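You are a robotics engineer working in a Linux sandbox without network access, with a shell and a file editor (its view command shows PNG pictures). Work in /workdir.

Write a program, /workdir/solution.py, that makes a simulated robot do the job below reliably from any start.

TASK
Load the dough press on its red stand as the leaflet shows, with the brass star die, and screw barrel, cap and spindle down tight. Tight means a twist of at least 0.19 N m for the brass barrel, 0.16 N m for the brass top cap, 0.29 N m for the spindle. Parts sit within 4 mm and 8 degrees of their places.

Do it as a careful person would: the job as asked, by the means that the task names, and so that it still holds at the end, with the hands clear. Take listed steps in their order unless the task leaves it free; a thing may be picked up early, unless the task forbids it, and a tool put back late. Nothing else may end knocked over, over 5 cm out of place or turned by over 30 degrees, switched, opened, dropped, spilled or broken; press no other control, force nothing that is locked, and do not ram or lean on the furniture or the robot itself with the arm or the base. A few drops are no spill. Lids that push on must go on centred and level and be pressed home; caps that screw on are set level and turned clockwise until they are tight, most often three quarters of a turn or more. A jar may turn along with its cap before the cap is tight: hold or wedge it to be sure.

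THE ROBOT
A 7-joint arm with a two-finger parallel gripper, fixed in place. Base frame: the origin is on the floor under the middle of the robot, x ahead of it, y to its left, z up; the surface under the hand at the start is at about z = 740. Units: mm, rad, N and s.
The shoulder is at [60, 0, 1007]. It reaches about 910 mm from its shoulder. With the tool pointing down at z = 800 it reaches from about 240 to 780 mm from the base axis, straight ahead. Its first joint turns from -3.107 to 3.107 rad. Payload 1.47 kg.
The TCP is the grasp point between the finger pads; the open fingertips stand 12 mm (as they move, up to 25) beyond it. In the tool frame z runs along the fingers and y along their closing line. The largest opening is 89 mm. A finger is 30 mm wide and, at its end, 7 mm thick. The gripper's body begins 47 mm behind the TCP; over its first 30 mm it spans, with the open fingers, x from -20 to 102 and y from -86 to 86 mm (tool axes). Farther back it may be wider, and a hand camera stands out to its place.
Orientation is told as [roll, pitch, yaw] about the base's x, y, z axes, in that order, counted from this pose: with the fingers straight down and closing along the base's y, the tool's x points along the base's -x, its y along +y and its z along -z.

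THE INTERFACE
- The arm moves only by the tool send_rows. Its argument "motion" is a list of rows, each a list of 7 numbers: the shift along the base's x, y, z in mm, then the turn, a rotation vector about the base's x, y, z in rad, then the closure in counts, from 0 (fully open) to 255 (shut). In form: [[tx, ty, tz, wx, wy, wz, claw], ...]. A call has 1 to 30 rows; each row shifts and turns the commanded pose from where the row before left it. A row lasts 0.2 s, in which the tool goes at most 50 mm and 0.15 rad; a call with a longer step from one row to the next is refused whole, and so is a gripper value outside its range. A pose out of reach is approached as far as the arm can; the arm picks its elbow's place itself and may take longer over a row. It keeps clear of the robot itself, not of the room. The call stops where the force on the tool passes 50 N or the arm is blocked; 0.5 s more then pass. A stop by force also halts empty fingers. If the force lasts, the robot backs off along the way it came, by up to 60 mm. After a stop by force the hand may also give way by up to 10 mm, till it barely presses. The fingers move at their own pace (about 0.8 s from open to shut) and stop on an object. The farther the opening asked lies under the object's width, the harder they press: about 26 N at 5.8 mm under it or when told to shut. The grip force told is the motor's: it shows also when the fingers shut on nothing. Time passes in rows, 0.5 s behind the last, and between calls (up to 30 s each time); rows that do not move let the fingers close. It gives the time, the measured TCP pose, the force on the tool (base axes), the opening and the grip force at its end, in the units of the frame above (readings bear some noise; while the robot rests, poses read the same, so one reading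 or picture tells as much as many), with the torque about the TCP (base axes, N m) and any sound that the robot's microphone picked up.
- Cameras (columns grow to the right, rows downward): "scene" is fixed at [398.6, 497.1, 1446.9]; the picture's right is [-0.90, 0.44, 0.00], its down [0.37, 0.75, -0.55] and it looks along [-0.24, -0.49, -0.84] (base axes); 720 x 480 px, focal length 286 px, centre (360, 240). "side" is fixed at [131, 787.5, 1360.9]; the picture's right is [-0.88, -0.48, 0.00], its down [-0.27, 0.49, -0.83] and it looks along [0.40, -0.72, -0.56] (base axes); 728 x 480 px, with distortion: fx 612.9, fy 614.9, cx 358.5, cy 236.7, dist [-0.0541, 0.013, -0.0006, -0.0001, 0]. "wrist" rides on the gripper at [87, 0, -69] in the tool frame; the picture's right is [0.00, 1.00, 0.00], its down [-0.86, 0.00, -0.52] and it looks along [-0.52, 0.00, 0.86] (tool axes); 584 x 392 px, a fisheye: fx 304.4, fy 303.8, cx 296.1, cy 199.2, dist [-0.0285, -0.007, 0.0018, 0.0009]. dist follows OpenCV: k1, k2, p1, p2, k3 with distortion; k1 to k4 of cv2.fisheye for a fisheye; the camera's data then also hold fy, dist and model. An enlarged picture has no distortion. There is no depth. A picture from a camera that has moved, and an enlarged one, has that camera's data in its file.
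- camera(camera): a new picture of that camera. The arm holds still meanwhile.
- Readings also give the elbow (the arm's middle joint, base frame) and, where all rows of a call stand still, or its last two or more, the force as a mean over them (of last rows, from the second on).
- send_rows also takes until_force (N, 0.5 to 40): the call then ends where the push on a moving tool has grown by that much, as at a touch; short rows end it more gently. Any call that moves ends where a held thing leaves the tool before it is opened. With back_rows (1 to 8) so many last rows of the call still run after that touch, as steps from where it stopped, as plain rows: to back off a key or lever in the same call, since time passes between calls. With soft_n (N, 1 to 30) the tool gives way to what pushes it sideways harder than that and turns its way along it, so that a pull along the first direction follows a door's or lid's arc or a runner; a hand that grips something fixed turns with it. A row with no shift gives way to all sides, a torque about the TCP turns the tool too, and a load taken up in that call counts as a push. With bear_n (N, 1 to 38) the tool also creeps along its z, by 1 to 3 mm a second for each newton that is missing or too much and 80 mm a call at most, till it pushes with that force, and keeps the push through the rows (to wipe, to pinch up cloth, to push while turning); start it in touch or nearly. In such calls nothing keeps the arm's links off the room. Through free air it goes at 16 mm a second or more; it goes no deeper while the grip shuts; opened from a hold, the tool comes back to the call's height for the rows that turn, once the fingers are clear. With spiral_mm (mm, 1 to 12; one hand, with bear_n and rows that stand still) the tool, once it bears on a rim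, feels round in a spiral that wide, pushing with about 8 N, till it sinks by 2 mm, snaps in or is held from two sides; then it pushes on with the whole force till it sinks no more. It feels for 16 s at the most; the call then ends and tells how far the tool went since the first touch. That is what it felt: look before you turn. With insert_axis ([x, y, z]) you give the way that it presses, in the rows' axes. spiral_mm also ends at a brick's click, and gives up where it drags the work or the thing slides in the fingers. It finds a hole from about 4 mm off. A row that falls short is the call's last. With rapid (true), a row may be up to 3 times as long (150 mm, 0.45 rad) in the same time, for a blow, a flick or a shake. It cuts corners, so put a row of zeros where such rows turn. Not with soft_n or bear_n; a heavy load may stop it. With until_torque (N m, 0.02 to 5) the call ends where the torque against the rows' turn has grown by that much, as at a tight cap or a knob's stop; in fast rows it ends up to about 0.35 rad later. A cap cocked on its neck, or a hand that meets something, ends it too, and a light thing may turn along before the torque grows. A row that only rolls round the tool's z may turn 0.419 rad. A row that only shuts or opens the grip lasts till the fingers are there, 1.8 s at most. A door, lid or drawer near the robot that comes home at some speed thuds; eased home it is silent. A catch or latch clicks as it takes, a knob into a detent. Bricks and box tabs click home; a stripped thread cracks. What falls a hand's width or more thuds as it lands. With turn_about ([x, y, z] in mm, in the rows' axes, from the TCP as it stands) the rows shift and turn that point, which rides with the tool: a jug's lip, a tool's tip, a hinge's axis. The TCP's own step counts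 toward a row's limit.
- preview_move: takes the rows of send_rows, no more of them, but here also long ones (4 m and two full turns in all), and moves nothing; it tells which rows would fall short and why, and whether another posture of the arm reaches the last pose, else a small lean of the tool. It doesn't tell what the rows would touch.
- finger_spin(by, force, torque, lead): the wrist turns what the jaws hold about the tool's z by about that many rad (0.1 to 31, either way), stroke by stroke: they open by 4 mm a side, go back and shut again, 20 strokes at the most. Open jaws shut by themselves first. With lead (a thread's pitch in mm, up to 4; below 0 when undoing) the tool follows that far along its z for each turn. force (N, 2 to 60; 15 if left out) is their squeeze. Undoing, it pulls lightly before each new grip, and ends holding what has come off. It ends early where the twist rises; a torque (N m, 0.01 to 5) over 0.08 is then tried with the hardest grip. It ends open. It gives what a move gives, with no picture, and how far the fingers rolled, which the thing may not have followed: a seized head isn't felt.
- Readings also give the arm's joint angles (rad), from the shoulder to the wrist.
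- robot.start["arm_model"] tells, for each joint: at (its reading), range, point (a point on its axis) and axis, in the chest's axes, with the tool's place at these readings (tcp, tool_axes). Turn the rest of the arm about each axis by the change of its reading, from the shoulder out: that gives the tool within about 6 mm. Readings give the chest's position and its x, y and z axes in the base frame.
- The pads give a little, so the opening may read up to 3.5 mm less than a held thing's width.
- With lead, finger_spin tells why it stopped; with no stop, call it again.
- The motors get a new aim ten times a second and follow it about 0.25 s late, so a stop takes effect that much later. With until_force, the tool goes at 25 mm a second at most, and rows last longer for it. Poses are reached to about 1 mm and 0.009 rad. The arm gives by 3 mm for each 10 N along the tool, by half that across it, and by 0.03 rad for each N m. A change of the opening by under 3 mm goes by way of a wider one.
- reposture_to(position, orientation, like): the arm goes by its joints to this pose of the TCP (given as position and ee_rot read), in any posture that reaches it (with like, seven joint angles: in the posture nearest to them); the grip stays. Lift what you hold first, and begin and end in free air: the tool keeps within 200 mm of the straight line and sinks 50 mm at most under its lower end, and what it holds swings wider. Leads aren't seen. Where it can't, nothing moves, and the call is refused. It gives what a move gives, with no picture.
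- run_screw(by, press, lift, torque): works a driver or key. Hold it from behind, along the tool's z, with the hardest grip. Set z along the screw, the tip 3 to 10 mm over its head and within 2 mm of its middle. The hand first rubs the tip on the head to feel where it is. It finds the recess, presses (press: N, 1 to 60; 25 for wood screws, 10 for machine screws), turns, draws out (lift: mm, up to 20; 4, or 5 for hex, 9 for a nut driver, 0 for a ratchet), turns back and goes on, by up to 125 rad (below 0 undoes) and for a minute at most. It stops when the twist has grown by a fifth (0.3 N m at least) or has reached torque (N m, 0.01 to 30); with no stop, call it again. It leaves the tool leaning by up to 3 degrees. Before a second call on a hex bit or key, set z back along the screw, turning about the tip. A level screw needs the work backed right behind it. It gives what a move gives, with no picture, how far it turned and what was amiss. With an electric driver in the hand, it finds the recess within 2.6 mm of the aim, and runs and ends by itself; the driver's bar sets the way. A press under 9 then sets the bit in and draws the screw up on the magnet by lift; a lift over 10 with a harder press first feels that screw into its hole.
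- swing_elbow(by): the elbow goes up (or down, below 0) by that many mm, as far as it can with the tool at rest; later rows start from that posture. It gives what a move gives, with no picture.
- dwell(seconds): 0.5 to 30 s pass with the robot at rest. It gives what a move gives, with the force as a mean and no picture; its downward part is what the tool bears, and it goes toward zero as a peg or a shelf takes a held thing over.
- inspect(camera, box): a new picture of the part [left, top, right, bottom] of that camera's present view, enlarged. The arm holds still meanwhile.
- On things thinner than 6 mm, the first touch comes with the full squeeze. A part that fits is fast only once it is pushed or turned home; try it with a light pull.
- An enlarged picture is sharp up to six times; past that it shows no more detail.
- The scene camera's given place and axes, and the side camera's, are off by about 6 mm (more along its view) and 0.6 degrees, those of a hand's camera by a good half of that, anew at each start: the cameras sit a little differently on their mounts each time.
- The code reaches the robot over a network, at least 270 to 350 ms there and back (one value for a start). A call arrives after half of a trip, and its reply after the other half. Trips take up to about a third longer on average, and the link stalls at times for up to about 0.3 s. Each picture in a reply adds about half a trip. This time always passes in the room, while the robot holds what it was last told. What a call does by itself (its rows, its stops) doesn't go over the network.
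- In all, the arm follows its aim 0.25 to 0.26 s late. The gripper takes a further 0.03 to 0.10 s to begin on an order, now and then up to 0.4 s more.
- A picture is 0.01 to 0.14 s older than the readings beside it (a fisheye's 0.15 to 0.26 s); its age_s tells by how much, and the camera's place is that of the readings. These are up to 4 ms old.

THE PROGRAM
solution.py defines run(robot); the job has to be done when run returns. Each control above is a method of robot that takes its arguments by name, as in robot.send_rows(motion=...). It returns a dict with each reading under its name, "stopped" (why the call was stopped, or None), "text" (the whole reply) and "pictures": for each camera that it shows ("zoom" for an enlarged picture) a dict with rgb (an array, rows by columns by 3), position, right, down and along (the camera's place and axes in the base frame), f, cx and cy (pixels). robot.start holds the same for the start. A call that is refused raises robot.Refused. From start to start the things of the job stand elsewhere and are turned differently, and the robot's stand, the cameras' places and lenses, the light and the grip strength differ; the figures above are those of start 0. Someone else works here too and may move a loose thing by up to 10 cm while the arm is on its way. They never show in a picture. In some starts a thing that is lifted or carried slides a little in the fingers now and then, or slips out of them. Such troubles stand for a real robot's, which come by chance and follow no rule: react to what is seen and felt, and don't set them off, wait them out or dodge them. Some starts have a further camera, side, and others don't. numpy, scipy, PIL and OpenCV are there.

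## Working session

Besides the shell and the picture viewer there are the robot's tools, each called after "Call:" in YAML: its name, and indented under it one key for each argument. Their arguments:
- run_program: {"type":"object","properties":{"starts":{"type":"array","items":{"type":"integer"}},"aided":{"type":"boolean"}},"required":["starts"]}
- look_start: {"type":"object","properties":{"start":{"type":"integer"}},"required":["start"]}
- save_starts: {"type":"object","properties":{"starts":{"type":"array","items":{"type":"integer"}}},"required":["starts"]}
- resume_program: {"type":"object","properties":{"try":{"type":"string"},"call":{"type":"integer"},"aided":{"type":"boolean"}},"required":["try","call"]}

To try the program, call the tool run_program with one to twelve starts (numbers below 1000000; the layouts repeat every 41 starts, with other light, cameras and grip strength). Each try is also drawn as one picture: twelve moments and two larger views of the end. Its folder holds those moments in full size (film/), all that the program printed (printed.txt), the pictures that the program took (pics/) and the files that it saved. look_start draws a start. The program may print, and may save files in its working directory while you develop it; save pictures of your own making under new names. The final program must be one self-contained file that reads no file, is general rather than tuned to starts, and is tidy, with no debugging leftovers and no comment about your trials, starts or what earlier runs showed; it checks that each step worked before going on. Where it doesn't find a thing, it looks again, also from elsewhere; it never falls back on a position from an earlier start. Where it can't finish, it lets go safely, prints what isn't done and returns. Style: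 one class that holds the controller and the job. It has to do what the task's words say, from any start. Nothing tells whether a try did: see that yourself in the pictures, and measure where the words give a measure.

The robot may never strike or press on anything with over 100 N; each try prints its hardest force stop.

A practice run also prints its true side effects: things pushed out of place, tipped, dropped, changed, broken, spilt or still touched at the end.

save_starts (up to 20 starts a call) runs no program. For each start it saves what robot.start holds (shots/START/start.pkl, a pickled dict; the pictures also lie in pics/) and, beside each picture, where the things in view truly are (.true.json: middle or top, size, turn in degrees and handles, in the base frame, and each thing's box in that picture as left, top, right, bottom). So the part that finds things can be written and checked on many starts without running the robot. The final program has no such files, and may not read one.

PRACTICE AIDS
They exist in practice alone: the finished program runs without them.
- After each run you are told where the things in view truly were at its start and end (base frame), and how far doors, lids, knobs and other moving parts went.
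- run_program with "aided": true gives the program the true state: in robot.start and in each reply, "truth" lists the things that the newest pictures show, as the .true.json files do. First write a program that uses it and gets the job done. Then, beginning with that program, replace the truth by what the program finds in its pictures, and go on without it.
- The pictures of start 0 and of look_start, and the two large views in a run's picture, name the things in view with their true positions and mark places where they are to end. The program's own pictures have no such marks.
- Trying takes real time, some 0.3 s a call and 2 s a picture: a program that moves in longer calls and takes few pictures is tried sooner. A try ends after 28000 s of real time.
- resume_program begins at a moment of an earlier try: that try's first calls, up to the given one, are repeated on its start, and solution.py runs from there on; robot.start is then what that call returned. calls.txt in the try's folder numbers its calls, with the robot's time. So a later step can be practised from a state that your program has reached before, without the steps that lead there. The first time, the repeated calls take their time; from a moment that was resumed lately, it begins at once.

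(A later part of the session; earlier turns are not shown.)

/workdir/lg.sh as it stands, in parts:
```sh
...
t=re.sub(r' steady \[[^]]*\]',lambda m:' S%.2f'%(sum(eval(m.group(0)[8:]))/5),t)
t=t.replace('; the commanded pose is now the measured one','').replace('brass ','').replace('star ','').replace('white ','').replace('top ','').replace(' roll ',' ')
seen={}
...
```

Call:
run_program:
  starts: [3]
  aided: true

```text
start 3: the program ran to its end; ended at 33 s after 20 calls; force stops 0; side effects: none; picture: runs/047_start3/film.png
truly, at the start (base frame, mm): brass star die middle [451.0, 17.0, 746.0], turned -151.0 degrees; dough roll middle [476.0, -180.0, 764.0], turned 84.0 degrees; white piston middle [782.0, 110.0, 753.0], turned 7.0 degrees; brass barrel middle [457.0, 117.0, 787.0], turned -69.0 degrees; brass top cap middle [759.0, -174.0, 752.0], turned -27.0 degrees; spindle middle [690.0, -55.0, 796.0], turned -90.0 degrees
truly, at the end (base frame, mm): brass star die middle [451.0, 17.0, 746.0], turned -151.0 degrees; dough roll middle [476.0, -180.0, 764.0], turned 84.0 degrees; white piston middle [782.0, 110.0, 753.0], turned 7.0 degrees; brass barrel middle [457.0, 117.0, 787.0], turned -69.0 degrees; brass top cap middle [759.0, -174.0, 752.0], turned -27.0 degrees; spindle middle [690.0, -55.0, 796.0], turned -90.0 degrees; spindle board middle [645.0, -55.0, 765.0], turned -90.0 degrees; press leaflet middle [939.0, 23.0, 873.0], turned -84.0 degrees; steel saucer middle [615.0, -225.0, 746.0], turned 90.0 degrees; die board middle [645.0, 285.0, 745.0], turned -90.0 degrees
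ched as far as the arm can'] ['out of reach, approached as far as the arm can: row 3 (row 3: the arm is stretched; short by 4.0 mm and 0.0 rad)']
rest [744.8, -2.6, 1050.4] [0.031, 0.958, -0.171, 0.379, 0.147, 1.709, -1.435] [648.95   1.7   -1.4 ] None [] []
back40 [704.8, -1.1, 1049.2] [0.061, 0.557, -0.103, 1.07, 0.056, 1.419, -1.431] [613.16   1.42  -1.4 ] None [] []
goal [691.5, -0.1, 1050.4] [0.068, 0.48, -0.101, 1.187, 0.052, 1.372, -1.429] [599.42   1.37  -1.4 ] None [] []
goal [690.7, -0.4, 1050.2] [0.068, 0.487, -0.103, 1.175, 0.051, 1.386, -1.428] [601.17   1.39  -1.4 ] None [] []
out and back [745.2, -0.8, 1048.8] [0.019, 0.92, -0.084, 0.45, 0.07, 1.672, -1.417] [648.62   1.68  -1.4 ] None ['out of reach, approached as far as the arm can'] ['out of reach, approached as far as the arm can: row 2 (row 2: the arm is stretched; short by 23.0 mm and 0.0 rad)']
goal [692.6, 0.7, 1050.5] [0.065, 0.496, -0.094, 1.159, 0.047, 1.391, -1.424] [602.99   1.39  -1.4 ] None [] []
goal [689.9, 1.5, 1050.3] [0.066, 0.482, -0.094, 1.182, 0.045, 1.382, -1.422] [600.51   1.39  -1.4 ] None [] []
retreat [715.1, 1.7, 1091.0] [0.038, 0.703, -0.086, 0.705, 0.058, 1.634, -1.417] [641.51   1.64  -1.4 ] None [] []
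retreat [720.5, 1.8, 1098.0] [0.017, 0.871, -0.068, 0.384, 0.056, 1.784, -1.408] [649.16   1.78  -1.4 ] None ['out of reach, approached as far as the arm can'] ['out of reach, approached as far as the arm can: row 1 (row 1: the arm is stretched; short by 7.0 mm and 0.0 rad)']
retreat [719.8, 1.8, 1099.4] [0.019, 0.866, -0.068, 0.391, 0.054, 1.784, -1.408] [648.72   1.77  -1.4 ] None ['out of reach, approached as far as the arm can'] ['out of reach, approached as far as the arm can: row 1 (row 1: the arm is stretched; short by 16.0 mm and 0.0 rad)']
retreat [719.9, 1.8, 1099.2] [0.019, 0.866, -0.068, 0.391, 0.054, 1.784, -1.408] [648.7    1.76  -1.4 ] None ['out of reach, approached as far as the arm can'] ['out of reach, approached as far as the arm can: row 1 (row 1: the arm is stretched; short by 15.0 mm and 0.0 rad)']
goal [690.2, 0.4, 1049.5] [0.024, 0.478, -0.037, 1.189, 0.017, 1.374, -1.408] [599.34   1.38  -1.4 ] None [] []
goal [690.3, 0.4, 1049.2] [0.024, 0.478, -0.035, 1.189, 0.016, 1.374, -1.408] [599.29   1.38  -1.4 ] None [] []
goal [689.7, -0.0, 1049.2] [0.024, 0.475, -0.035, 1.194, 0.016, 1.372, -1.408] [598.76   1.37  -1.4 ] None [] []
goal [689.5, 0.5, 1051.5] [0.023, 0.476, -0.033, 1.183, 0.021, 1.381, -1.405] [599.95   1.38  -1.4 ] None [] []
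```

```bash
cd /workdir; cut -c1-420 runs/047_start3/printed.txt
```

```text
at [690.5, -0.8, 1050.7] [0.155, 0.492, -0.236, 1.175, 0.119, 1.389, -1.464] [601.1    1.39  -1.4 ] None [] []
out80 [745.0, -2.2, 1050.4] [0.031, 0.96, -0.169, 0.377, 0.147, 1.709, -1.435] [648.83   1.7   -1.41] None ['out of reach, approached as far as the arm can'] ['out of reach, approached as far as the arm can: row 3 (row 3: the arm is stretched; short by 4.0 mm and 0.0 rad)']
rest [744.8, -2.6, 1050.4] [0.031, 0.958, -0.171, 0.379, 0.147, 1.709, -1.435] [648.95   1.7   -1.4 ] None [] []
back40 [704.8, -1.1, 1049.2] [0.061, 0.557, -0.103, 1.07, 0.056, 1.419, -1.431] [613.16   1.42  -1.4 ] None [] []
goal [691.5, -0.1, 1050.4] [0.068, 0.48, -0.101, 1.187, 0.052, 1.372, -1.429] [599.42   1.37  -1.4 ] None [] []
goal [690.7, -0.4, 1050.2] [0.068, 0.487, -0.103, 1.175, 0.051, 1.386, -1.428] [601.17   1.39  -1.4 ] None [] []
out and back [745.2, -0.8, 1048.8] [0.019, 0.92, -0.084, 0.45, 0.07, 1.672, -1.417] [648.62   1.68  -1.4 ] None ['out of reach, approached as far as the arm can'] ['out of reach, approached as far as the arm can: row 2 (row 2: the arm is stretched; short by 23.0 mm and 0.0 rad)']
goal [692.6, 0.7, 1050.5] [0.065, 0.496, -0.094, 1.159, 0.047, 1.391, -1.424] [602.99   1.39  -1.4 ] None [] []
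goal [689.9, 1.5, 1050.3] [0.066, 0.482, -0.094, 1.182, 0.045, 1.382, -1.422] [600.51   1.39  -1.4 ] None [] []
retreat [715.1, 1.7, 1091.0] [0.038, 0.703, -0.086, 0.705, 0.058, 1.634, -1.417] [641.51   1.64  -1.4 ] None [] []
retreat [720.5, 1.8, 1098.0] [0.017, 0.871, -0.068, 0.384, 0.056, 1.784, -1.408] [649.16   1.78  -1.4 ] None ['out of reach, approached as far as the arm can'] ['out of reach, approached as far as the arm can: row 1 (row 1: the arm is stretched; short by 7.0 mm and 0.0 rad)']
retreat [719.8, 1.8, 1099.4] [0.019, 0.866, -0.068, 0.391, 0.054, 1.784, -1.408] [648.72   1.77  -1.4 ] None ['out of reach, approached as far as the arm can'] ['out of reach, approached as far as the arm can: row 1 (row 1: the arm is stretched; short by 16.0 mm and 0.0 rad)']
retreat [719.9, 1.8, 1099.2] [0.019, 0.866, -0.068, 0.391, 0.054, 1.784, -1.408] [648.7    1.76  -1.4 ] None ['out of reach, approached as far as the arm can'] ['out of reach, approached as far as the arm can: row 1 (row 1: the arm is stretched; short by 15.0 mm and 0.0 rad)']
goal [690.2, 0.4, 1049.5] [0.024, 0.478, -0.037, 1.189, 0.017, 1.374, -1.408] [599.34   1.38  -1.4 ] None [] []
goal [690.3, 0.4, 1049.2] [0.024, 0.478, -0.035, 1.189, 0.016, 1.374, -1.408] [599.29   1.38  -1.4 ] None [] []
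goal [689.7, -0.0, 1049.2] [0.024, 0.475, -0.035, 1.194, 0.016, 1.372, -1.408] [598.76   1.37  -1.4 ] None [] []
goal [689.5, 0.5, 1051.5] [0.023, 0.476, -0.033, 1.183, 0.021, 1.381, -1.405] [599.95   1.38  -1.4 ] None [] []
```

```bash
cd /workdir; sp(){ sed -n '/LOADED brass top cap/,$p' $1/log.txt | grep -v "^elbow\|TRUTH\|^thread\|^gripped\|^  \|^on press.*col 0\.[01]\|^examine.*col 0\.[01]" | sed 's/ spindle//; s/; the commanded pose is now the measured one//' | cut -c1-130; }; for s in 451 ; do echo == $s; sp runs/045_start$s; done
```

```text
== 451
LOADED brass top cap 818.6 cpu 111 wall 646
examine [-0.7 0.8 1.7 t0/0] [-0.4 0.7 0.2 t0/0] sup 0.77 col 0.71
grasp hold 0.00 lean 0.00 open 78 via None crowd 0.0 risk 0.00 [430.57   0.79   0.38]
pregrasp [-0.3 0.1 0.7 t0/0] 0.84 [-0.5 0.6 0.3 t0/0] 0.82
INJECT 0.72 851.1
MISHAP the slipped out 857.5
examine [-0.9 -0.2 1.1 t88/87] [-0.7 -0.3 0.1 t88/87] sup 0.72 col 0.73
grasp hold 1.11 lean 0.49 open 78 via 0 crowd 0.0 risk 0.56 [551.97   0.74   1.75]
pregrasp [-0.6 -0.4 1.3 t88/87] 0.61 [-0.7 -0.3 0.1 t88/87] 0.69
held tied 0.77 7.6 -> [0.1  0.21 0.25] 7.6 [-0.1 -0.7 1.2 t8/8]
held tied 0.79 0.3 level 0.77 -> [ 0.05 -0.62  0.1 ] 0.0 [-0.1 0.6 0.8 t0/0]
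set down 0 lean 0.91 [636.94   2.07  -0.44] [361.48 374.18   0.  ]
set on short 0.7 [ -19.   -181.98  -51.63] True [-0.5, 0.3, 0.2] 63.9
examine [-0.5 0.2 0.8 t0/0] [-1.1 -0.3 0.2 t0/0] sup 0.81 col 0.66
grasp hold 0.00 lean 0.00 open 78 via None crowd 0.0 risk 0.00 [429.86   0.79  -0.61]
pregrasp [-0.7 -0.4 0.8 t0/0] 0.88 [-1.0 -0.5 0.4 t0/0] 0.80
INJECT 0.95 1092.0
MISHAP the slipped out 1096.9
examine [-2.3 -4.4 -7.4 t93/106] [12.7 70.9 -17.0 t80/106] sup 0.66 col 0.62
grasp hold 2.50 lean 0.38 open 23 via 0 crowd 1.0 risk 0.38 [515.21   0.9   -0.03]
pregrasp [11.0 70.9 -17.2 t80/106] 0.53 [12.6 70.9 -17.0 t80/106] 0.65
STOP stopped in row 30: the held thing left the tool 1215.3 [562.2, 67.4, 889.4] [-0.2, -0.3, 0.1]
MISHAP the slipped out 1215.3
examine [77.4 -54.4 79.2 t0/88] [83.8 -14.6 134.5 t123/88] sup 0.30 col 0.21
examine [-1.4 0.1 -1.5 t89/88] [-0.5 0.8 -0.6 t87/88] sup 0.61 col 0.56
grasp hold 1.39 lean 0.18 open 36 via 1.53 crowd 0.3 risk 0.00 [337.38   0.36  -0.23]
pregrasp [-0.1 1.0 1.8 t87/88] 0.75 [-0.6 0.9 -0.1 t87/88] 0.63
held tied 0.79 1.7 level 0.71 -> [ 0.35  0.32 -0.45] 1.7 [-0.1 0.5 0.4 t89/89]
set down 1.53 lean 0.07 [442.69   0.69   2.35] [361.48 374.18   0.  ]
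set on short 0.4 [-229.34  184.39  -56.15] True [0.2, -0.4, 0.9] 11.5
examine [-0.2 0.1 0.2 t88/87] [-0.8 -0.1 -0.1 t87/87] sup 0.54 col 0.60
grasp hold 1.11 lean 1.00 open 78 via 0 crowd 0.0 risk 0.00 [363.38   0.92  -2.68]
pregrasp [-0.8 -0.4 0.3 t87/87] 0.83 [-0.8 -0.2 -0.1 t87/87] 0.71
STOP stopped in row 20: the held thing left the tool 1344.8 [500.8, 233.0, 926.9] [0.2, 0.3, -0.6]
MISHAP the slipped out 1344.8
examine [-1.1 -1.9 -0.5 t87/87] [-0.7 -1.1 -0.1 t88/87] sup 0.57 col 0.78
grasp hold 1.11 lean 0.49 open 78 via 0 crowd 0.0 risk 0.36 [330.     0.87   0.38]
pregrasp [0.1 -0.7 0.6 t88/87] 0.85 [-0.5 -0.7 0.2 t88/87] 0.65
STOP stopped in row 8: the held thing left the tool 1414.6 [355.5, 204.3, 830.2] [-0.1, -0.3, 0.3]
MISHAP the slipped out 1414.6
examine [101.9 -31.9 39.0 t0/87] [87.7 -39.8 42.6 t5/87] sup 0.13 col 0.27
examine [-2.4 -1.8 -0.6 t87/87] [-0.3 -1.0 -3.4 t80/87] sup 0.58 col 0.77
grasp hold 1.11 lean 1.06 open 78 via None crowd 0.0 risk 0.00 [418.72   1.41  -2.74]
pregrasp [0.2 -0.9 -3.2 t80/87] 0.79 [-0.1 -0.8 -3.7 t80/87] 0.66
INJECT 0.41 1487.9
MISHAP the slipped out 1493.1
examine [-2.6 -0.7 -4.8 t83/83] [-1.7 -0.3 -3.4 t76/83] sup 0.60 col 0.60
grasp hold 2.80 lean 0.96 open 36 via 0 crowd 0.0 risk 0.09 [359.18   0.96  -2.69]
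pregrasp [-1.7 0.4 -3.8 t76/83] 0.47 [-1.7 -0.4 -3.6 t76/83] 0.60
met [ 8.08 -6.54 -7.23] [-1.0, -0.9, 1.6]
MISHAP the fingers met something beside the 1605.8
examine [-1.7 -0.3 -3.4 t76/83] [-1.2 0.6 -2.1 t80/83] sup 0.52 col 0.66
grasp hold 1.11 lean 0.64 open 78 via 0 crowd 0.3 risk 0.29 [360.5    0.55  -1.34]
pregrasp [-0.7 0.4 -2.2 t80/83] 0.46 [-1.2 0.5 -2.1 t80/83] 0.51
STOP stopped in row 23: the held thing left the tool 1674.4 [521.0, 132.4, 871.9] [1.7, -0.2, 0.1]
MISHAP the slipped out 1674.4
examine [-0.7 0.2 -0.1 t87/87] [-1.0 -0.0 -0.0 t88/87] sup 0.68 col 0.63
grasp hold 0.79 lean 0.06 open 78 via 1.53 crowd 1.0 risk 0.41 [633.37   1.1   -1.41]
pregrasp [-0.8 0.1 0.7 t88/87] 0.84 [-1.0 -0.1 0.3 t88/87] 0.77
held tied 0.84 0.7 level 0.82 -> [-0.82  0.18 -0.8 ] 1.0 [-0.4 -0.4 1.4 t88/87]
set down 1.53 lean 0.04 [404.52   0.6    2.24] [367.48 368.18   0.  ]
set on short 2.5 [-223.99  177.89  -53.88] True [0.2, 0.2, 0.9] 64.2
examine [-0.6 -0.3 2.4 t88/87] [1.0 -1.0 -0.6 t88/87] sup 0.53 col 0.59
grasp hold 1.20 lean 0.09 open 36 via 1.53 crowd 0.0 risk 0.00 [445.83   0.74  -0.93]
pregrasp [0.7 -0.8 0.2 t88/87] 0.62 [0.8 -1.0 -0.3 t88/87] 0.55
held tied 0.72 40.0 slid 0.84 19.9 -8.2 -> [-8.23 -0.02 15.22] 19.9 [2.6 -9.4 -16.7 t68/87]
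held tied 0.76 1.4 level 0.76 -> [ 0.    0.4  -0.79] 0.3 [1.5 -4.1 -17.8 t88/107]
set down 1.53 lean 0.31 [387.48   0.45  -1.45] [367.48 368.18   0.  ]
set on short -3.2 [-223.21  178.58  -59.69] False [-0.1, -0.5, -1.2] 11.7
examine [2.3 -13.6 -3.4 t88/87] [0.2 -0.8 -0.1 t88/87] sup 0.54 col 0.58
grasp hold 1.11 lean 1.02 open 78 via 0 crowd 0.0 risk 0.00 [381.12   0.97  -2.54]
pregrasp [-0.4 -0.2 -1.2 t88/87] 0.74 [-0.1 -0.7 -0.0 t88/87] 0.62
STOP stopped in row 14: the held thing left the tool 1937.2 [448.2, 308.1, 909.2] [-0.2, -0.6, 0.7]
MISHAP the slipped out 1937.2
examine [49.2 -32.9 38.0 t0/87] [3.2 -1.2 4.8 t86/87] sup 0.47 col 0.59
examine [-3.0 -0.7 -1.1 t85/87] [0.1 -1.9 -6.3 t79/87] sup 0.57 col 0.66
grasp hold 2.50 lean 0.21 open 36 via 1.53 crowd 0.0 risk 0.00 [403.99   0.51   0.33]
pregrasp [-1.1 -3.5 -8.4 t79/87] 0.39 [0.1 -2.0 -6.3 t79/87] 0.55
MISHAP the isn't where it was 2027.3
examine [0.1 -1.9 -6.3 t79/87] [-0.2 1.8 -11.7 t105/87] sup 0.57 col 0.90
MISHAP the fingers can't get at the 2040.1
examine [-0.2 1.8 -11.7 t105/87] [-1.4 -0.9 -2.2 t87/87] sup 0.52 col 0.68
grasp hold 1.11 lean 0.08 open 78 via 1.53 crowd 0.0 risk 0.00 [412.52   0.63  -1.57]
pregrasp [-1.1 -1.3 -2.4 t87/87] 0.44 [-1.3 -1.1 -2.0 t87/87] 0.51
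held tied 0.50 1.6 slid 0.48 2.5 -0.6 level 0.48 -> [-0.27  0.36 -0.34] 0.1 [-1.8 0.4 -1.6 t88/88]
set down 1.53 lean 0.04 [402.32   0.59  -0.92] [367.48 368.18   0.  ]
set on short -1.1 [-222.69  178.35  -57.85] False [0.3, -1.3, 4.0] 64.5
examine [-1.4 0.1 -1.4 t87/87] [0.1 -0.3 -0.1 t87/87] sup 0.57 col 0.61
grasp hold 1.11 lean 1.00 open 78 via 0 crowd 0.0 risk 0.00 [371.18   0.94  -2.56]
pregrasp [0.2 -1.1 0.5 t87/87] 0.84 [0.1 -0.4 -0.2 t87/87] 0.71
STOP stopped in row 17: the held thing left the tool 2167.1 [484.0, 256.1, 934.8] [0.5, -0.1, -0.1]
MISHAP the slipped out 2167.1
examine [-0.9 0.6 -0.3 t86/87] [0.0 0.1 -0.1 t87/87] sup 0.62 col 0.76
grasp hold 1.11 lean 0.48 open 78 via 0 crowd 0.0 risk 0.00 [522.53   1.08  -2.25]
pregrasp [-0.1 0.1 -0.2 t87/87] 0.72 [0.0 0.1 -0.0 t87/87] 0.67
held tied 0.80 4.5 slid 0.78 4.7 3.7 -> [-0.16  0.17  4.55] 4.5 [-3.2 2.5 1.4 t4/2]
held tied 0.70 6.8 slid 0.80 3.6 3.2 -> [ 3.18  0.18 -3.02] 3.6 [-2.3 1.7 0.8 t4/2]
set down 0 lean 0.91 [588.59   1.76   0.58] [367.48 368.18   0.  ]
set on short 39.9 [ -18.54 -182.27  -12.33] True [-0.6, -0.5, -0.1] 63.9
spiral short 39.4 [ -19.13 -185.17  -12.83] None
MISHAP the doesn't go into its post 2275.5
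held tied 0.76 2.2 level 0.68 -> [-0.24 -0.17 -0.81] 2.2 [0.3 0.1 0.3 t2/5]
held tied 0.73 1.0 level 0.73 -> [ 0.44  0.45 -0.35] 0.0 [0.7 -0.8 0.5 t0/2]
set down 0 lean 0.94 [628.97   2.02   0.49] [367.48 368.18   0.  ]
set on short 0.1 [ -19.55 -182.56  -52.09] True [0.3, 0.2, -0.4] 63.9
examine [-1.0 0.6 0.4 t0/0] [0.1 -0.1 0.0 t0/0] sup 0.80 col 0.70
grasp hold 0.00 lean 0.00 open 78 via None crowd 0.0 risk 0.00 [430.87   0.79   0.7 ]
pregrasp [0.0 -0.2 0.5 t0/0] 0.75 [0.0 -0.1 0.3 t0/0] 0.80
INJECT 0.75 2339.2
MISHAP the slipped out 2345.7
examine [-1.5 -0.7 -1.3 t85/87] [-0.7 0.2 -0.1 t87/87] sup 0.69 col 0.63
grasp hold 1.20 lean 0.06 open 36 via 1.53 crowd 0.0 risk 0.04 [611.48   1.12  -2.13]
pregrasp [-0.9 0.1 0.5 t87/87] 0.85 [-0.7 0.1 0.1 t87/87] 0.77
held tied 0.78 1.3 level 0.70 -> [-0.3   0.33 -1.05] 1.3 [-0.1 0.0 0.4 t89/89]
set down 1.53 lean 0.06 [434.29   0.67   2.32] [367.48 368.18   0.  ]
set on short 0.8 [-222.63  178.43  -55.78] True [-0.3, 0.1, 0.2] 11.6
examine [-0.2 0.2 0.6 t88/87] [-0.2 -0.1 -0.2 t87/87] sup 0.60 col 0.61
grasp hold 1.11 lean 1.00 open 78 via 0 crowd 0.0 risk 0.00 [376.99   0.96  -2.56]
pregrasp [-0.2 -0.5 -0.2 t87/87] 0.81 [-0.2 -0.3 -0.4 t87/87] 0.73
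STOP stopped in row 8: the held thing left the tool 2502.5 [413.9, 332.8, 839.2] [0.9, -0.7, 0.9]
MISHAP the slipped out 2502.5
examine [-2.6 -1.1 2.7 t88/87] [-1.5 -0.1 -0.7 t87/87] sup 0.54 col 0.57
grasp hold 1.11 lean 0.99 open 78 via 0 crowd 0.0 risk 0.00 [373.03   0.96  -2.68]
pregrasp [-0.5 -0.6 0.8 t87/87] 0.79 [-0.9 0.0 -0.8 t87/87] 0.66
held tied 0.84 0.7 slid 0.83 1.1 -0.8 level 0.79 -> [-0.15  0.07  4.5 ] 0.7 [-1.8 -0.8 -0.2 t1/0]
held tied 0.84 0.2 level 0.83 -> [-0.08 -0.1   0.38] 0.0 [-1.0 -0.4 -0.2 t0/1]
set down 0 lean 0.53 [587.29   1.63  -0.06] [367.48 368.18   0.  ]
set on short -0.2 [ -18.17 -183.3   -52.54] True [-0.1, 0.2, -0.3] 64.3
examine [-0.6 -0.1 -0.1 t0/0] [-0.7 -0.8 -0.2 t0/0] sup 0.67 col 0.72
grasp hold 0.00 lean 0.00 open 78 via None crowd 0.0 risk 0.00 [430.86   0.79  -0.08]
pregrasp [-0.6 -0.3 0.4 t0/0] 0.87 [-0.9 -0.4 0.1 t0/0] 0.79
INJECT 0.46 2626.9
MISHAP the slipped out 2632.2
examine [0.9 -1.8 1.5 t3/0] [-0.2 -0.0 0.4 t0/0] sup 0.85 col 0.58
grasp hold 0.00 lean 0.00 open 78 via None crowd 0.0 risk 0.00 [470.09   0.82   1.98]
pregrasp [-0.1 -0.8 1.6 t0/0] 0.78 [-0.3 0.0 0.6 t0/0] 0.82
held tied 0.88 0.1 level 0.88 -> [-0.23 -0.21  6.62] 0.0 [0.5 -0.3 -0.5 t0/0]
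held tied 0.93 0.2 level 0.94 -> [-0.01  0.13  0.02] 0.0 [0.5 -0.4 0.0 t0/0]
set on short -0.3 [  1.14  -0.33 105.36] True [0.5, -0.3, 1.2] 63.8
on press [-0.13 -0.22  9.94] tilt 0.5 sup 0.79 col 0.63 [-0.6 -0.0 0.9 t0/0]
on press [-0.44  0.63 -0.12] tilt 1.3 sup 0.83 col 0.59 [-1.0 0.8 -0.2 t1/0]
LOADED 2970.2 cpu 603 wall 2268
```

```bash
cd /workdir; ls; wc -l src/*; cat mk.sh; cat lg.sh
```

```text
base.py
col.py
dev.py
he1.npy
lg.sh
lst.py
m1.npy
meas.py
mech.py
mech_head.py
mk.sh
mnt.py
mont.py
par.sh
pics
refine.py
runs
sh.sh
sheet.py
shots
solution.py
src
src_bak_0
src_bak_1
src_bak_2
start0
state3.pkl
t.py
t10.py
t11.py
t12.py
t13.py
t14.py
t15.py
t16.py
t17.py
t18.py
t19.py
t2.py
t20.py
t3.py
t4.py
t5.py
t6.py
t7.py
t8.py
t9.py
v
x_back.py
x_bar.py
x_drop.py
x_e1.py
x_end.py
x_push.py
x_ramp.py
x_ramp2.py
x_res.py
x_spin.py
zm.py
  118 src/a_geom.py
  140 src/b_shapes.py
  218 src/c_view.py
  235 src/d_find.py
  121 src/e_hand.py
  201 src/f_plan.py
  723 src/g_job.py
 1756 total
#!/bin/bash
# ./mk.sh = dev build, ./mk.sh final = stripped build
cd /workdir
if [ "$1" = final ]; then cat src/[a-g]_*.py | grep -v '#DEV' | cat -s > /tmp/s.py; python - <<'P'
import re
t=open('/tmp/s.py').read()
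t=re.sub(r'\n\n(?=(class |def |@|# -----))', '\n\n\n', t)
t=re.sub(r'(# -{20,}[^\n]*\n)\n\n', r'\1\n', t)
open('/workdir/solution.py','w').write(t)
P
else cat src/[a-g]_*.py > solution.py; fi
python -c "import solution"; rm -f log.txt; wc -l solution.py
#!/bin/bash
# condensed log of a run: ./lg.sh NNN [start]
for d in /workdir/runs/$1_start${2:-*}; do echo "=== $d"; python - $d/log.txt <<'P'
import sys,re
t=open(sys.argv[1]).read()
t=re.sub(r' steady \[[^]]*\]',lambda m:' S%.2f'%(sum(eval(m.group(0)[8:]))/5),t)
t=t.replace('; the commanded pose is now the measured one','').replace('brass ','').replace('star ','').replace('white ','').replace('top ','').replace(' roll ',' ')
seen={}
inj=False
for l in t.splitlines():
    if l.startswith('  ') and ':' in l:
        v=re.findall(r'(-?\d\.\d\d):(-?\d\.\d\d)|S(\d\.\d\d)',l); print('  wind',v[0][0],' '.join(b[2:] or 'S'+c for a,b,c in v)); l=re.sub(r'^[^a-zT]*(S\d\.\d\d[^a-zT]*)*','',l)
    if l.startswith(('TRUTH','PROBE')): continue
    if l.startswith('TRUTH'): 
        print('  yaws',{k:v[2] for k,v in eval(l[6:]).items()}); continue
    if l.startswith('INJECT'): inj=True
    if l.startswith('STOP') and 'left the tool' in l and inj: continue
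    if l.startswith('MISHAP') and 'slipped' in l and inj: inj=False; continue
    if l.startswith('examine'):
        s=float(re.search(r'sup (\S+)',l).group(1)); e=re.findall(r'\[([^]]*)\]',l)[-1].split()
        try:
            if s>0.7 and max(abs(float(x)) for x in e[:3])<1.6 and float(e[3].split('/')[1])<20: continue
        except: pass
        l=re.sub(r'\[[^]]*\] ','',l,count=1)
    if l.startswith('pregrasp'):
        e=re.findall(r'\[([^]]*)\]',l)[-1].split()
        try:
            if max(abs(float(x)) for x in e[:3])<1.6 and float(l.split()[-1])>.7: continue
        except: pass
    if l.startswith('gripped') or l.startswith('elbow') or l.startswith('neck') and float(l.split(']')[1].split()[0])>.93: continue
    if l.startswith('grasp'):
        w=l.split()
        if float(w[2])<1.4 and float(w[4])<.5 and w[8]=='None': continue
    if l.startswith('held'):
        e=re.findall(r'\[([^]]*)\]',l); 
        try:
            if max(abs(float(x)) for x in e[-1].split()[:3])<1.6 and max(abs(float(x)) for x in e[0].split())<2 and float(l.split()[2])>.6: continue
        except: pass
    if l.startswith('set on') and abs(float(l.split()[3]))<1.9: continue
    if l.startswith('on press') and re.search(r'col 0\.[0-4]',l) and re.search(r'sup 0\.[0-6]',l): continue
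    if l.startswith('examine') and re.search(r'col 0\.[0-3]',l): continue
    if l.startswith('on press') and float(re.search(r'sup (\S+)',l).group(1))>.8 and float(re.search(r'tilt (\S+)',l).group(1))<3: continue
    if l.startswith('spin') and 'torque asked' in l:
        if 17.5<float(l.split()[1])<20.5: continue
    if l.startswith('thread 4.5 rise 0.'): continue
    if l.startswith('spiral'): l=l.split('stopped')[0]
    if l.startswith('LOADED') and 'spindle' not in l: continue
    key=re.sub(r'[-\d. \[\]]+','',l); seen[key]=seen.get(key,0)+1
    if seen[key]>3 and not l.startswith(('held','grasp','set')): continue
    print(re.sub(r' +',' ',l)[:170])
P
done
```

```bash
cd /workdir; cat src/e_hand.py src/f_plan.py
```

```text
# ---------------------------------------------------------------- the hand and the arm

FULL_OPENING = 88.7
CAMERA = Pose(np.array([87.0, 0.0, -69.0]), np.array([[0, 1, 0], [-0.8557, 0, -0.5175], [-0.5175, 0, 0.8557]]).T)
SHOULDER = np.array([60.0, 0.0, 1007.0])
UPPER_ARM, FOREARM = 297.7, 351.1


def fingertip(opening):
    """How far the fingertips stand beyond the TCP."""
    return float(np.sqrt(55 ** 2 - (opening / 2 - 9) ** 2)) - 29.6


def hand_boxes(opening):
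    """One half of the hand as boxes in the tool's frame, the two of the finger first."""
    pad, tip, link = opening / 2, fingertip(opening), 60 + 0.3 * opening
    return np.array([
        [[-16, pad, tip - 8], [16, pad + 7, tip]],
        [[-16, pad, tip - 40], [16, pad + 14, tip - 8]],
        [[-16, pad, tip - 60], [16, pad + 20, tip - 38]],
        [[-16, pad, -80], [16, (pad + 20 + link) / 2, tip - 48]],
        [[-16, pad, -80], [16, link, tip - 58]],
        [[-22, 0, -70], [29, 52, -47]],
        [[-38, 0, -150], [38, 52, -66]],
        [[-57, 0, -122], [-30, 18, -78]],
        [[74, 0, -98], [111, 16, -61]],
        [[30, 0, -128], [80, 10, -80]],
        [[-45, 0, -300], [45, 56, -150]]], float)


@cache
def hand_skin(opening):
    """Points all over the hand, closest together on the fingers."""
    points = []
    for k, (low, high) in enumerate(hand_boxes(opening)):
        counts = np.ceil((high - low) / (4 if k < 2 else 11)).astype(int)
        steps = np.indices(counts + 1).reshape(3, -1).T / counts
        points.append(low + (high - low) * steps[(steps % 1 == 0).any(1)])
    points = np.vstack(points)
    return np.vstack([points, points * [1, -1, 1]])


def in_boxes(boxes, local, margin=0.0):
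    """Which points lie in one of the boxes or in its mirror image."""
    local = np.stack([local[..., 0], np.abs(local[..., 1]), local[..., 2]], -1)[..., None, :]
    return ((local > boxes[:, 0] - margin) & (local < boxes[:, 1] + margin)).all(-1).any(-1)


def azimuth(point):
    return float(np.arctan2(point[1] - SHOULDER[1], point[0] - SHOULDER[0]))


def wrist_of(tool):
    """With the elbow up: the wrist's place from the shoulder, the forearm's direction and the next link's."""
    flange = tool.along(-247) - SHOULDER
    forearm = outward = unit(flange * [1, 1, 0])
    for _ in range(3):
        across = unit(forearm - tool.axis * (forearm @ tool.axis))
        across = across if across @ outward > 0 else -across
        wrist = flange - 76 * across
        stretch = norm(wrist)
        dip = np.arccos(np.clip((stretch ** 2 + FOREARM ** 2 - UPPER_ARM ** 2) / (2 * stretch * FOREARM), -1, 1))
        forearm = turn(unit(np.cross(UP, wrist)) * (dip + 0.22)) @ unit(wrist)
    return wrist, forearm, across


def posture(tool):
    """With the elbow up: the arm's stretch, the wrist's bend and the last joint's angle."""
    wrist, forearm, across = wrist_of(tool)
    bend = np.arctan2(forearm @ across, forearm @ tool.axis)
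    return norm(wrist), float(bend), float(np.arctan2(-across @ tool.R[:, 1], across @ tool.R[:, 0]))


def arm_underside(tool):
    """Points under the middle of the wrist and of the forearm."""
    wrist, forearm, _ = wrist_of(tool)
    return SHOULDER + wrist - np.outer(np.arange(0, 201, 40), forearm) - 65 * UP


def reachable(tool, spare=8.0):
    stretch, bend, roll = posture(tool)
    return 135 + spare < stretch < UPPER_ARM + FOREARM - spare and bend > 0.15 and -2.75 < roll < 2.55


def rolled_axes(point, roll, lean=0.0):
    """The tool's axes over this point, with the last joint near roll and the back leaning to the robot."""
    bearing = azimuth(point)
    return tool_axes(bearing - np.pi - roll, UP * np.cos(lean) - heading(bearing) * np.sin(lean))


def sweep(start, goal, step, start_roll=None):
    """Poses from start to goal, on an arc round the shoulder and within the last joint's range."""
    ends = []
    for pose, joint in ((start, start_roll), (goal, None)):
        yaw, lean = yaw_and_lean(pose.R)
        bearing, joint = azimuth(pose.p), posture(pose)[2] if joint is None else joint
        roll = joint + wrap(bearing - np.pi - yaw - joint)
        ends.append(np.r_[norm((pose.p - SHOULDER)[:2]), bearing, pose.p[2], roll, turn(-UP * bearing) @ lean])
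    change = ends[1] - ends[0]
    length = norm([change[0], change[1] * max(ends[0][0], ends[1][0]), change[2]])
    angle = abs(change[1] - change[3]) + norm(change[4:]) + abs(change[1]) * max(norm(end[4:]) for end in ends)
    poses = []
    for radius, bearing, height, roll, *lean in np.linspace(*ends, int(max(length / step, angle / 0.14)) + 2):
        axes = turn(turn(UP * bearing) @ lean) @ tool_axes(bearing - np.pi - roll)
        poses.append(Pose(SHOULDER * [1, 1, 0] + radius * heading(bearing) + UP * height, axes))
    return poses


def viewing_pose(target, roll, distance, slant, floor, lean=0.0):
    """A tool pose with the target in the picture, slant off the tool's axis, and the hand above floor."""
    ray = np.array([-np.sin(slant), 0, np.cos(slant)])
    for lean in np.arange(lean, 1.0, 0.1):
        axes = rolled_axes(target, roll, lean)
        tool = Pose(target - axes @ (CAMERA.p + distance * ray), axes)
        rise = max(0.0, floor - tool.at(hand_skin(FULL_OPENING))[:, 2].min())
        tool = tool.shifted(axes @ ray * rise / (axes @ ray)[2])
        if reachable(tool, 20):
            return tool
    return None


# ---------------------------------------------------------------- planning

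@dataclass(frozen=True)
class Step:
    """One picture of the leaflet. Heights are those of the part's foot over the stand's plate.

    grips are (height of the pads' middle on the part, reach of the fingertips past it, width there);
    by_faces is such a grip on the part's flat faces, for when it lies;
    by_bars are (body, grip) on round bars, which can be taken from any side, for when it has fallen awkwardly.
    The part is set on at seat, or let go up to fall above that. It ends at home, screwed with at least torque.
    """
    shape: Shape
    grips: tuple
    seat: float
    home: float
    fall: float = 0.0
    torque: float = 0.0
    by_faces: tuple = ()
    by_bars: tuple = ()


STEPS = (
    Step(DIE, ((8.6, 3.4, 47), (7.3, 2, 47)), seat=8, home=8),
    Step(BARREL, ((72, 16, 50), (50, 11, 50)), seat=11.2, home=1.5, torque=0.19),
    Step(DOUGH, ((34, 8, 38), (24, 8, 38)), seat=19.5, home=19.5, fall=62, by_faces=(24, 8, 48)),
    Step(PISTON, ((20, 6.5, 16), (7, 4.5, 41)), seat=67.5, home=67.5, fall=19, by_faces=(6, -9.5, 12)),
    Step(CAP, ((9, 6, 57.6), (14.5, 3.5, 57.6)), seat=92.5, home=83.5, torque=0.16),
    Step(SPINDLE, ((83, 10, 64), (83, 5, 64), (50, 4, 11.6)), seat=105.7, home=93.5, torque=0.29,
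         by_bars=((0, (50, 4, 11.6)), (1, (26, 4, 16)), (1, (-26, 4, 16)))))
LEAN_LIMIT = 1.1
PITCH = 3.0
FIRM_TWIST = 0.41


class Terrain:
    """The height of what stands on the table, as a map made from points on the things."""
    CELL, HALF = 2.0, 320

    def __init__(self, centre, heights=None):
        self.centre = centre[:2]
        self.grown = {0: np.full((2 * self.HALF + 1,) * 2, TABLE, np.float32) if heights is None else heights}

    def adding(self, *clouds):
        heights = self.grown[0].copy()
        for points in clouds:
            np.maximum.at(heights, self.cells(points), points[:, 2])
        return Terrain(self.centre, cv2.morphologyEx(heights, cv2.MORPH_CLOSE, np.ones((3, 3), np.uint8)))

    def cells(self, points):
        index = np.clip((points[..., :2] - self.centre) / self.CELL + self.HALF + 0.5, 0, 2 * self.HALF).astype(int)
        return index[..., 0], index[..., 1]

    def height(self, points, margin=0):
        """The greatest height within margin of each point."""
        if margin not in self.grown:
            self.grown[margin] = grow(self.grown[0], int(margin / self.CELL))
        return self.grown[margin][self.cells(points)]

    def gap(self, points, margin=0):
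        """How far the points could sink together."""
        return float((points[:, 2] - self.height(points, margin)).min())

    def hides(self, points, eye):
        sight = points[:, None] + unit(eye - points)[:, None] * np.arange(5.0, 150.0, 3.0)[:, None]
        return (sight[..., 2] < self.height(sight) - 2).any(1)


def slab(half_x, half_y, height):
    grid = ground_grid([0, 0], max(half_x, half_y), 2).reshape(-1, 3)
    return grid[(np.abs(grid[:, 0]) <= half_x) & (np.abs(grid[:, 1]) <= half_y)] + UP * height


STAND_SKIN = np.vstack([slab(*PLATE, 0), slab(54, 60, -54), NECK.skin])


def leaflet_slope(foot):
    """The space that is left to the leaflets, which lean back behind the work, in the stand's frame."""
    x, y = np.mgrid[0:300:3.0, -700:700:3.0].reshape(2, -1)
    return np.c_[foot + x, y, np.minimum(1.43 * x, 265) + TABLE - PLATE_TOP]


def ground_under(shape, pose):
    """What the part rests on: a level patch or, if it stands askew, the slope up to the edge that tips it."""
    points = ground_grid(pose.at(shape.middle), shape.reach + 25, 2).reshape(-1, 3)
    points[:, 2] = lowest = pose.at(shape.skin)[:, 2].min()
    if pose.tilt < 0.7:
        points[:, 2] += np.clip((pose.p - points) @ pose.axis / pose.axis[2], 0, 14)
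    return points[points[:, 2] >= lowest] - UP


@dataclass(eq=False)
class Hold:
    """A way to hold a part: its pose in the tool's frame, where it is pinched, its width there and a cost."""
    shape: Shape
    held: Pose
    height: float
    width: float
    cost: float = 0.0

    @property
    def pitch(self):
        return angle_between(self.held.axis, -UP)

    @property
    def standoff(self):
        """How far the tool must draw back for its fingertips to be well clear of the part."""
        return fingertip(self.width) - self.held.at(self.shape.skin)[:, 2].min() + 14


@cache
def holds_of(step):
    """All ways to hold the part: down its axis, pitched about the pads' closing line, by its faces and its bars."""
    shape, holds = step.shape, []

    def add(axes, offset, height, depth, width, cost, body=0):
        place = shape.bodies[body].place
        held = (place @ Pose(UP * height - axes @ [offset, 0, fingertip(width) - depth], axes)).inverse()
        if not in_boxes(hand_boxes(width + 1), held.at(shape.skin)).any():
            holds.append(Hold(shape, held, place.along(height)[2], width, cost + 0.003 * offset ** 2))

    for rank, grip in enumerate(step.grips):
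        add(TOOL_DOWN, 0, *grip, 0.6 * rank)
        for pitch, side, offset in product(np.radians([10, 20, *range(30, 181, 15)]), (1, -1), (0, 8, -8, 13, -13)):
            add(turn([0, side * pitch, 0]) @ TOOL_DOWN, offset, *grip, 0.6 * rank)
    for (body, grip), roll in product(step.by_bars, np.radians(range(-90, 91, 15))):
        for pitch, side, offset in product(np.radians(range(45, 136, 15)), (1, -1), (0, 10, -10)):
            add(turn(UP * roll) @ turn([0, side * pitch, 0]) @ TOOL_DOWN, offset, *grip, 2.5, body)
    if step.by_faces:
        for side in (1, -1):
            add(turn([0, np.pi / 2, 0]) @ tool_axes(side * np.pi / 2), 0, *step.by_faces, 1.3)
    return holds


def lean_of(tool):
    return float(np.arccos(np.clip(-tool.axis[2], -1, 1)))


def crowding(terrain, points):
    """How near the points come to the things beside them: 0 for plenty of room, infinite for a touch."""
    for margin, cost in ((2, np.inf), (4, 2.5), (8, 1.0), (16, 0.3)):
        if terrain.gap(points, margin) < 0.4:
            return cost
    return 0.0


def arm_gap(terrain, tool):
    return terrain.gap(arm_underside(tool), 56)


def plan_grasp(step, pose, tilt, terrain, risk, leads_on):
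    """The best grasp (hold, tool, opening) that the arm reaches, that touches nothing else and leads on, or None.

    tilt is that at which the part is to be let go.
    The queue holds each grasp first at the least that it can cost, and once checked at its full cost.
    """
    queue, order = [], count()
    for yaw in np.linspace(0, 2 * np.pi, 36 if len(step.shape.bodies) == 1 else 2, endpoint=False):
        part = pose @ Pose(np.zeros(3), turn(UP * yaw))
        for hold in holds_of(step):
            tool = part @ hold.held.inverse()
            if lean_of(tool) < LEAN_LIMIT:
                heappush(queue, (hold.cost + lean_of(tool) + 3 * abs(hold.pitch - tilt), next(order), hold, tool, None))
    while queue:
        cost, _, hold, tool, opening = heappop(queue)
        back = tool.shifted(-tool.axis * hold.standoff)
        if opening:
            return hold, tool, opening
        if leads_on(hold) and reachable(tool) and reachable(back) and arm_gap(terrain, tool) > 0:
            for opening, narrow in ((max(hold.width + 14, 36), 0.0), (hold.width + 7, 0.5)):
                spread, shut = hand_skin(opening), hand_skin(hold.width)
                swept = np.vstack([tool.at(spread), tool.at(shut), back.at(spread)])
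                more = narrow + crowding(terrain, swept) + 0.1 * abs(posture(tool)[2]) + risk(tool, opening)
                if np.isfinite(more):
                    heappush(queue, (cost + more, next(order), hold, tool, opening))
    return None


def free_turn(tool, about, most):
    """How far the arm can turn the tool clockwise round the upright line through about."""
    for angle in np.arange(0.0, most, 0.3):
        if not reachable(tool.turned(-UP * (angle + 0.3), about)):
            return angle
    return most


def plan_release(hold, places, terrain, fall, roll):
    """The best tool pose for letting the part go in one of these poses or up to fall above it, or None."""
    options = []
    for rank, place in places:
        tool = place @ hold.held.inverse()
        if lean_of(tool) > LEAN_LIMIT:
            continue
        hand = np.vstack([tool.at(hand_skin(hold.width)), tool.at(hand_skin(hold.width + 8))])
        rise = max(0.0, (1.5 if fall else 0.2) - terrain.gap(hand))
        tool = tool.shifted(UP * rise)
        if rise <= fall + 2.5 and reachable(tool) and reachable(tool.shifted(UP * 50)) and arm_gap(terrain, tool) > 0:
            crowded = terrain.gap(hand[hand[:, 2] > hand[:, 2].min() + 35] + UP * rise, 16) < 0
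            options.append((rank + crowded + 0.3 * abs(posture(tool)[2] - roll), tool))
    return min(options, key=lambda option: option[0], default=(0, None))[1]
```

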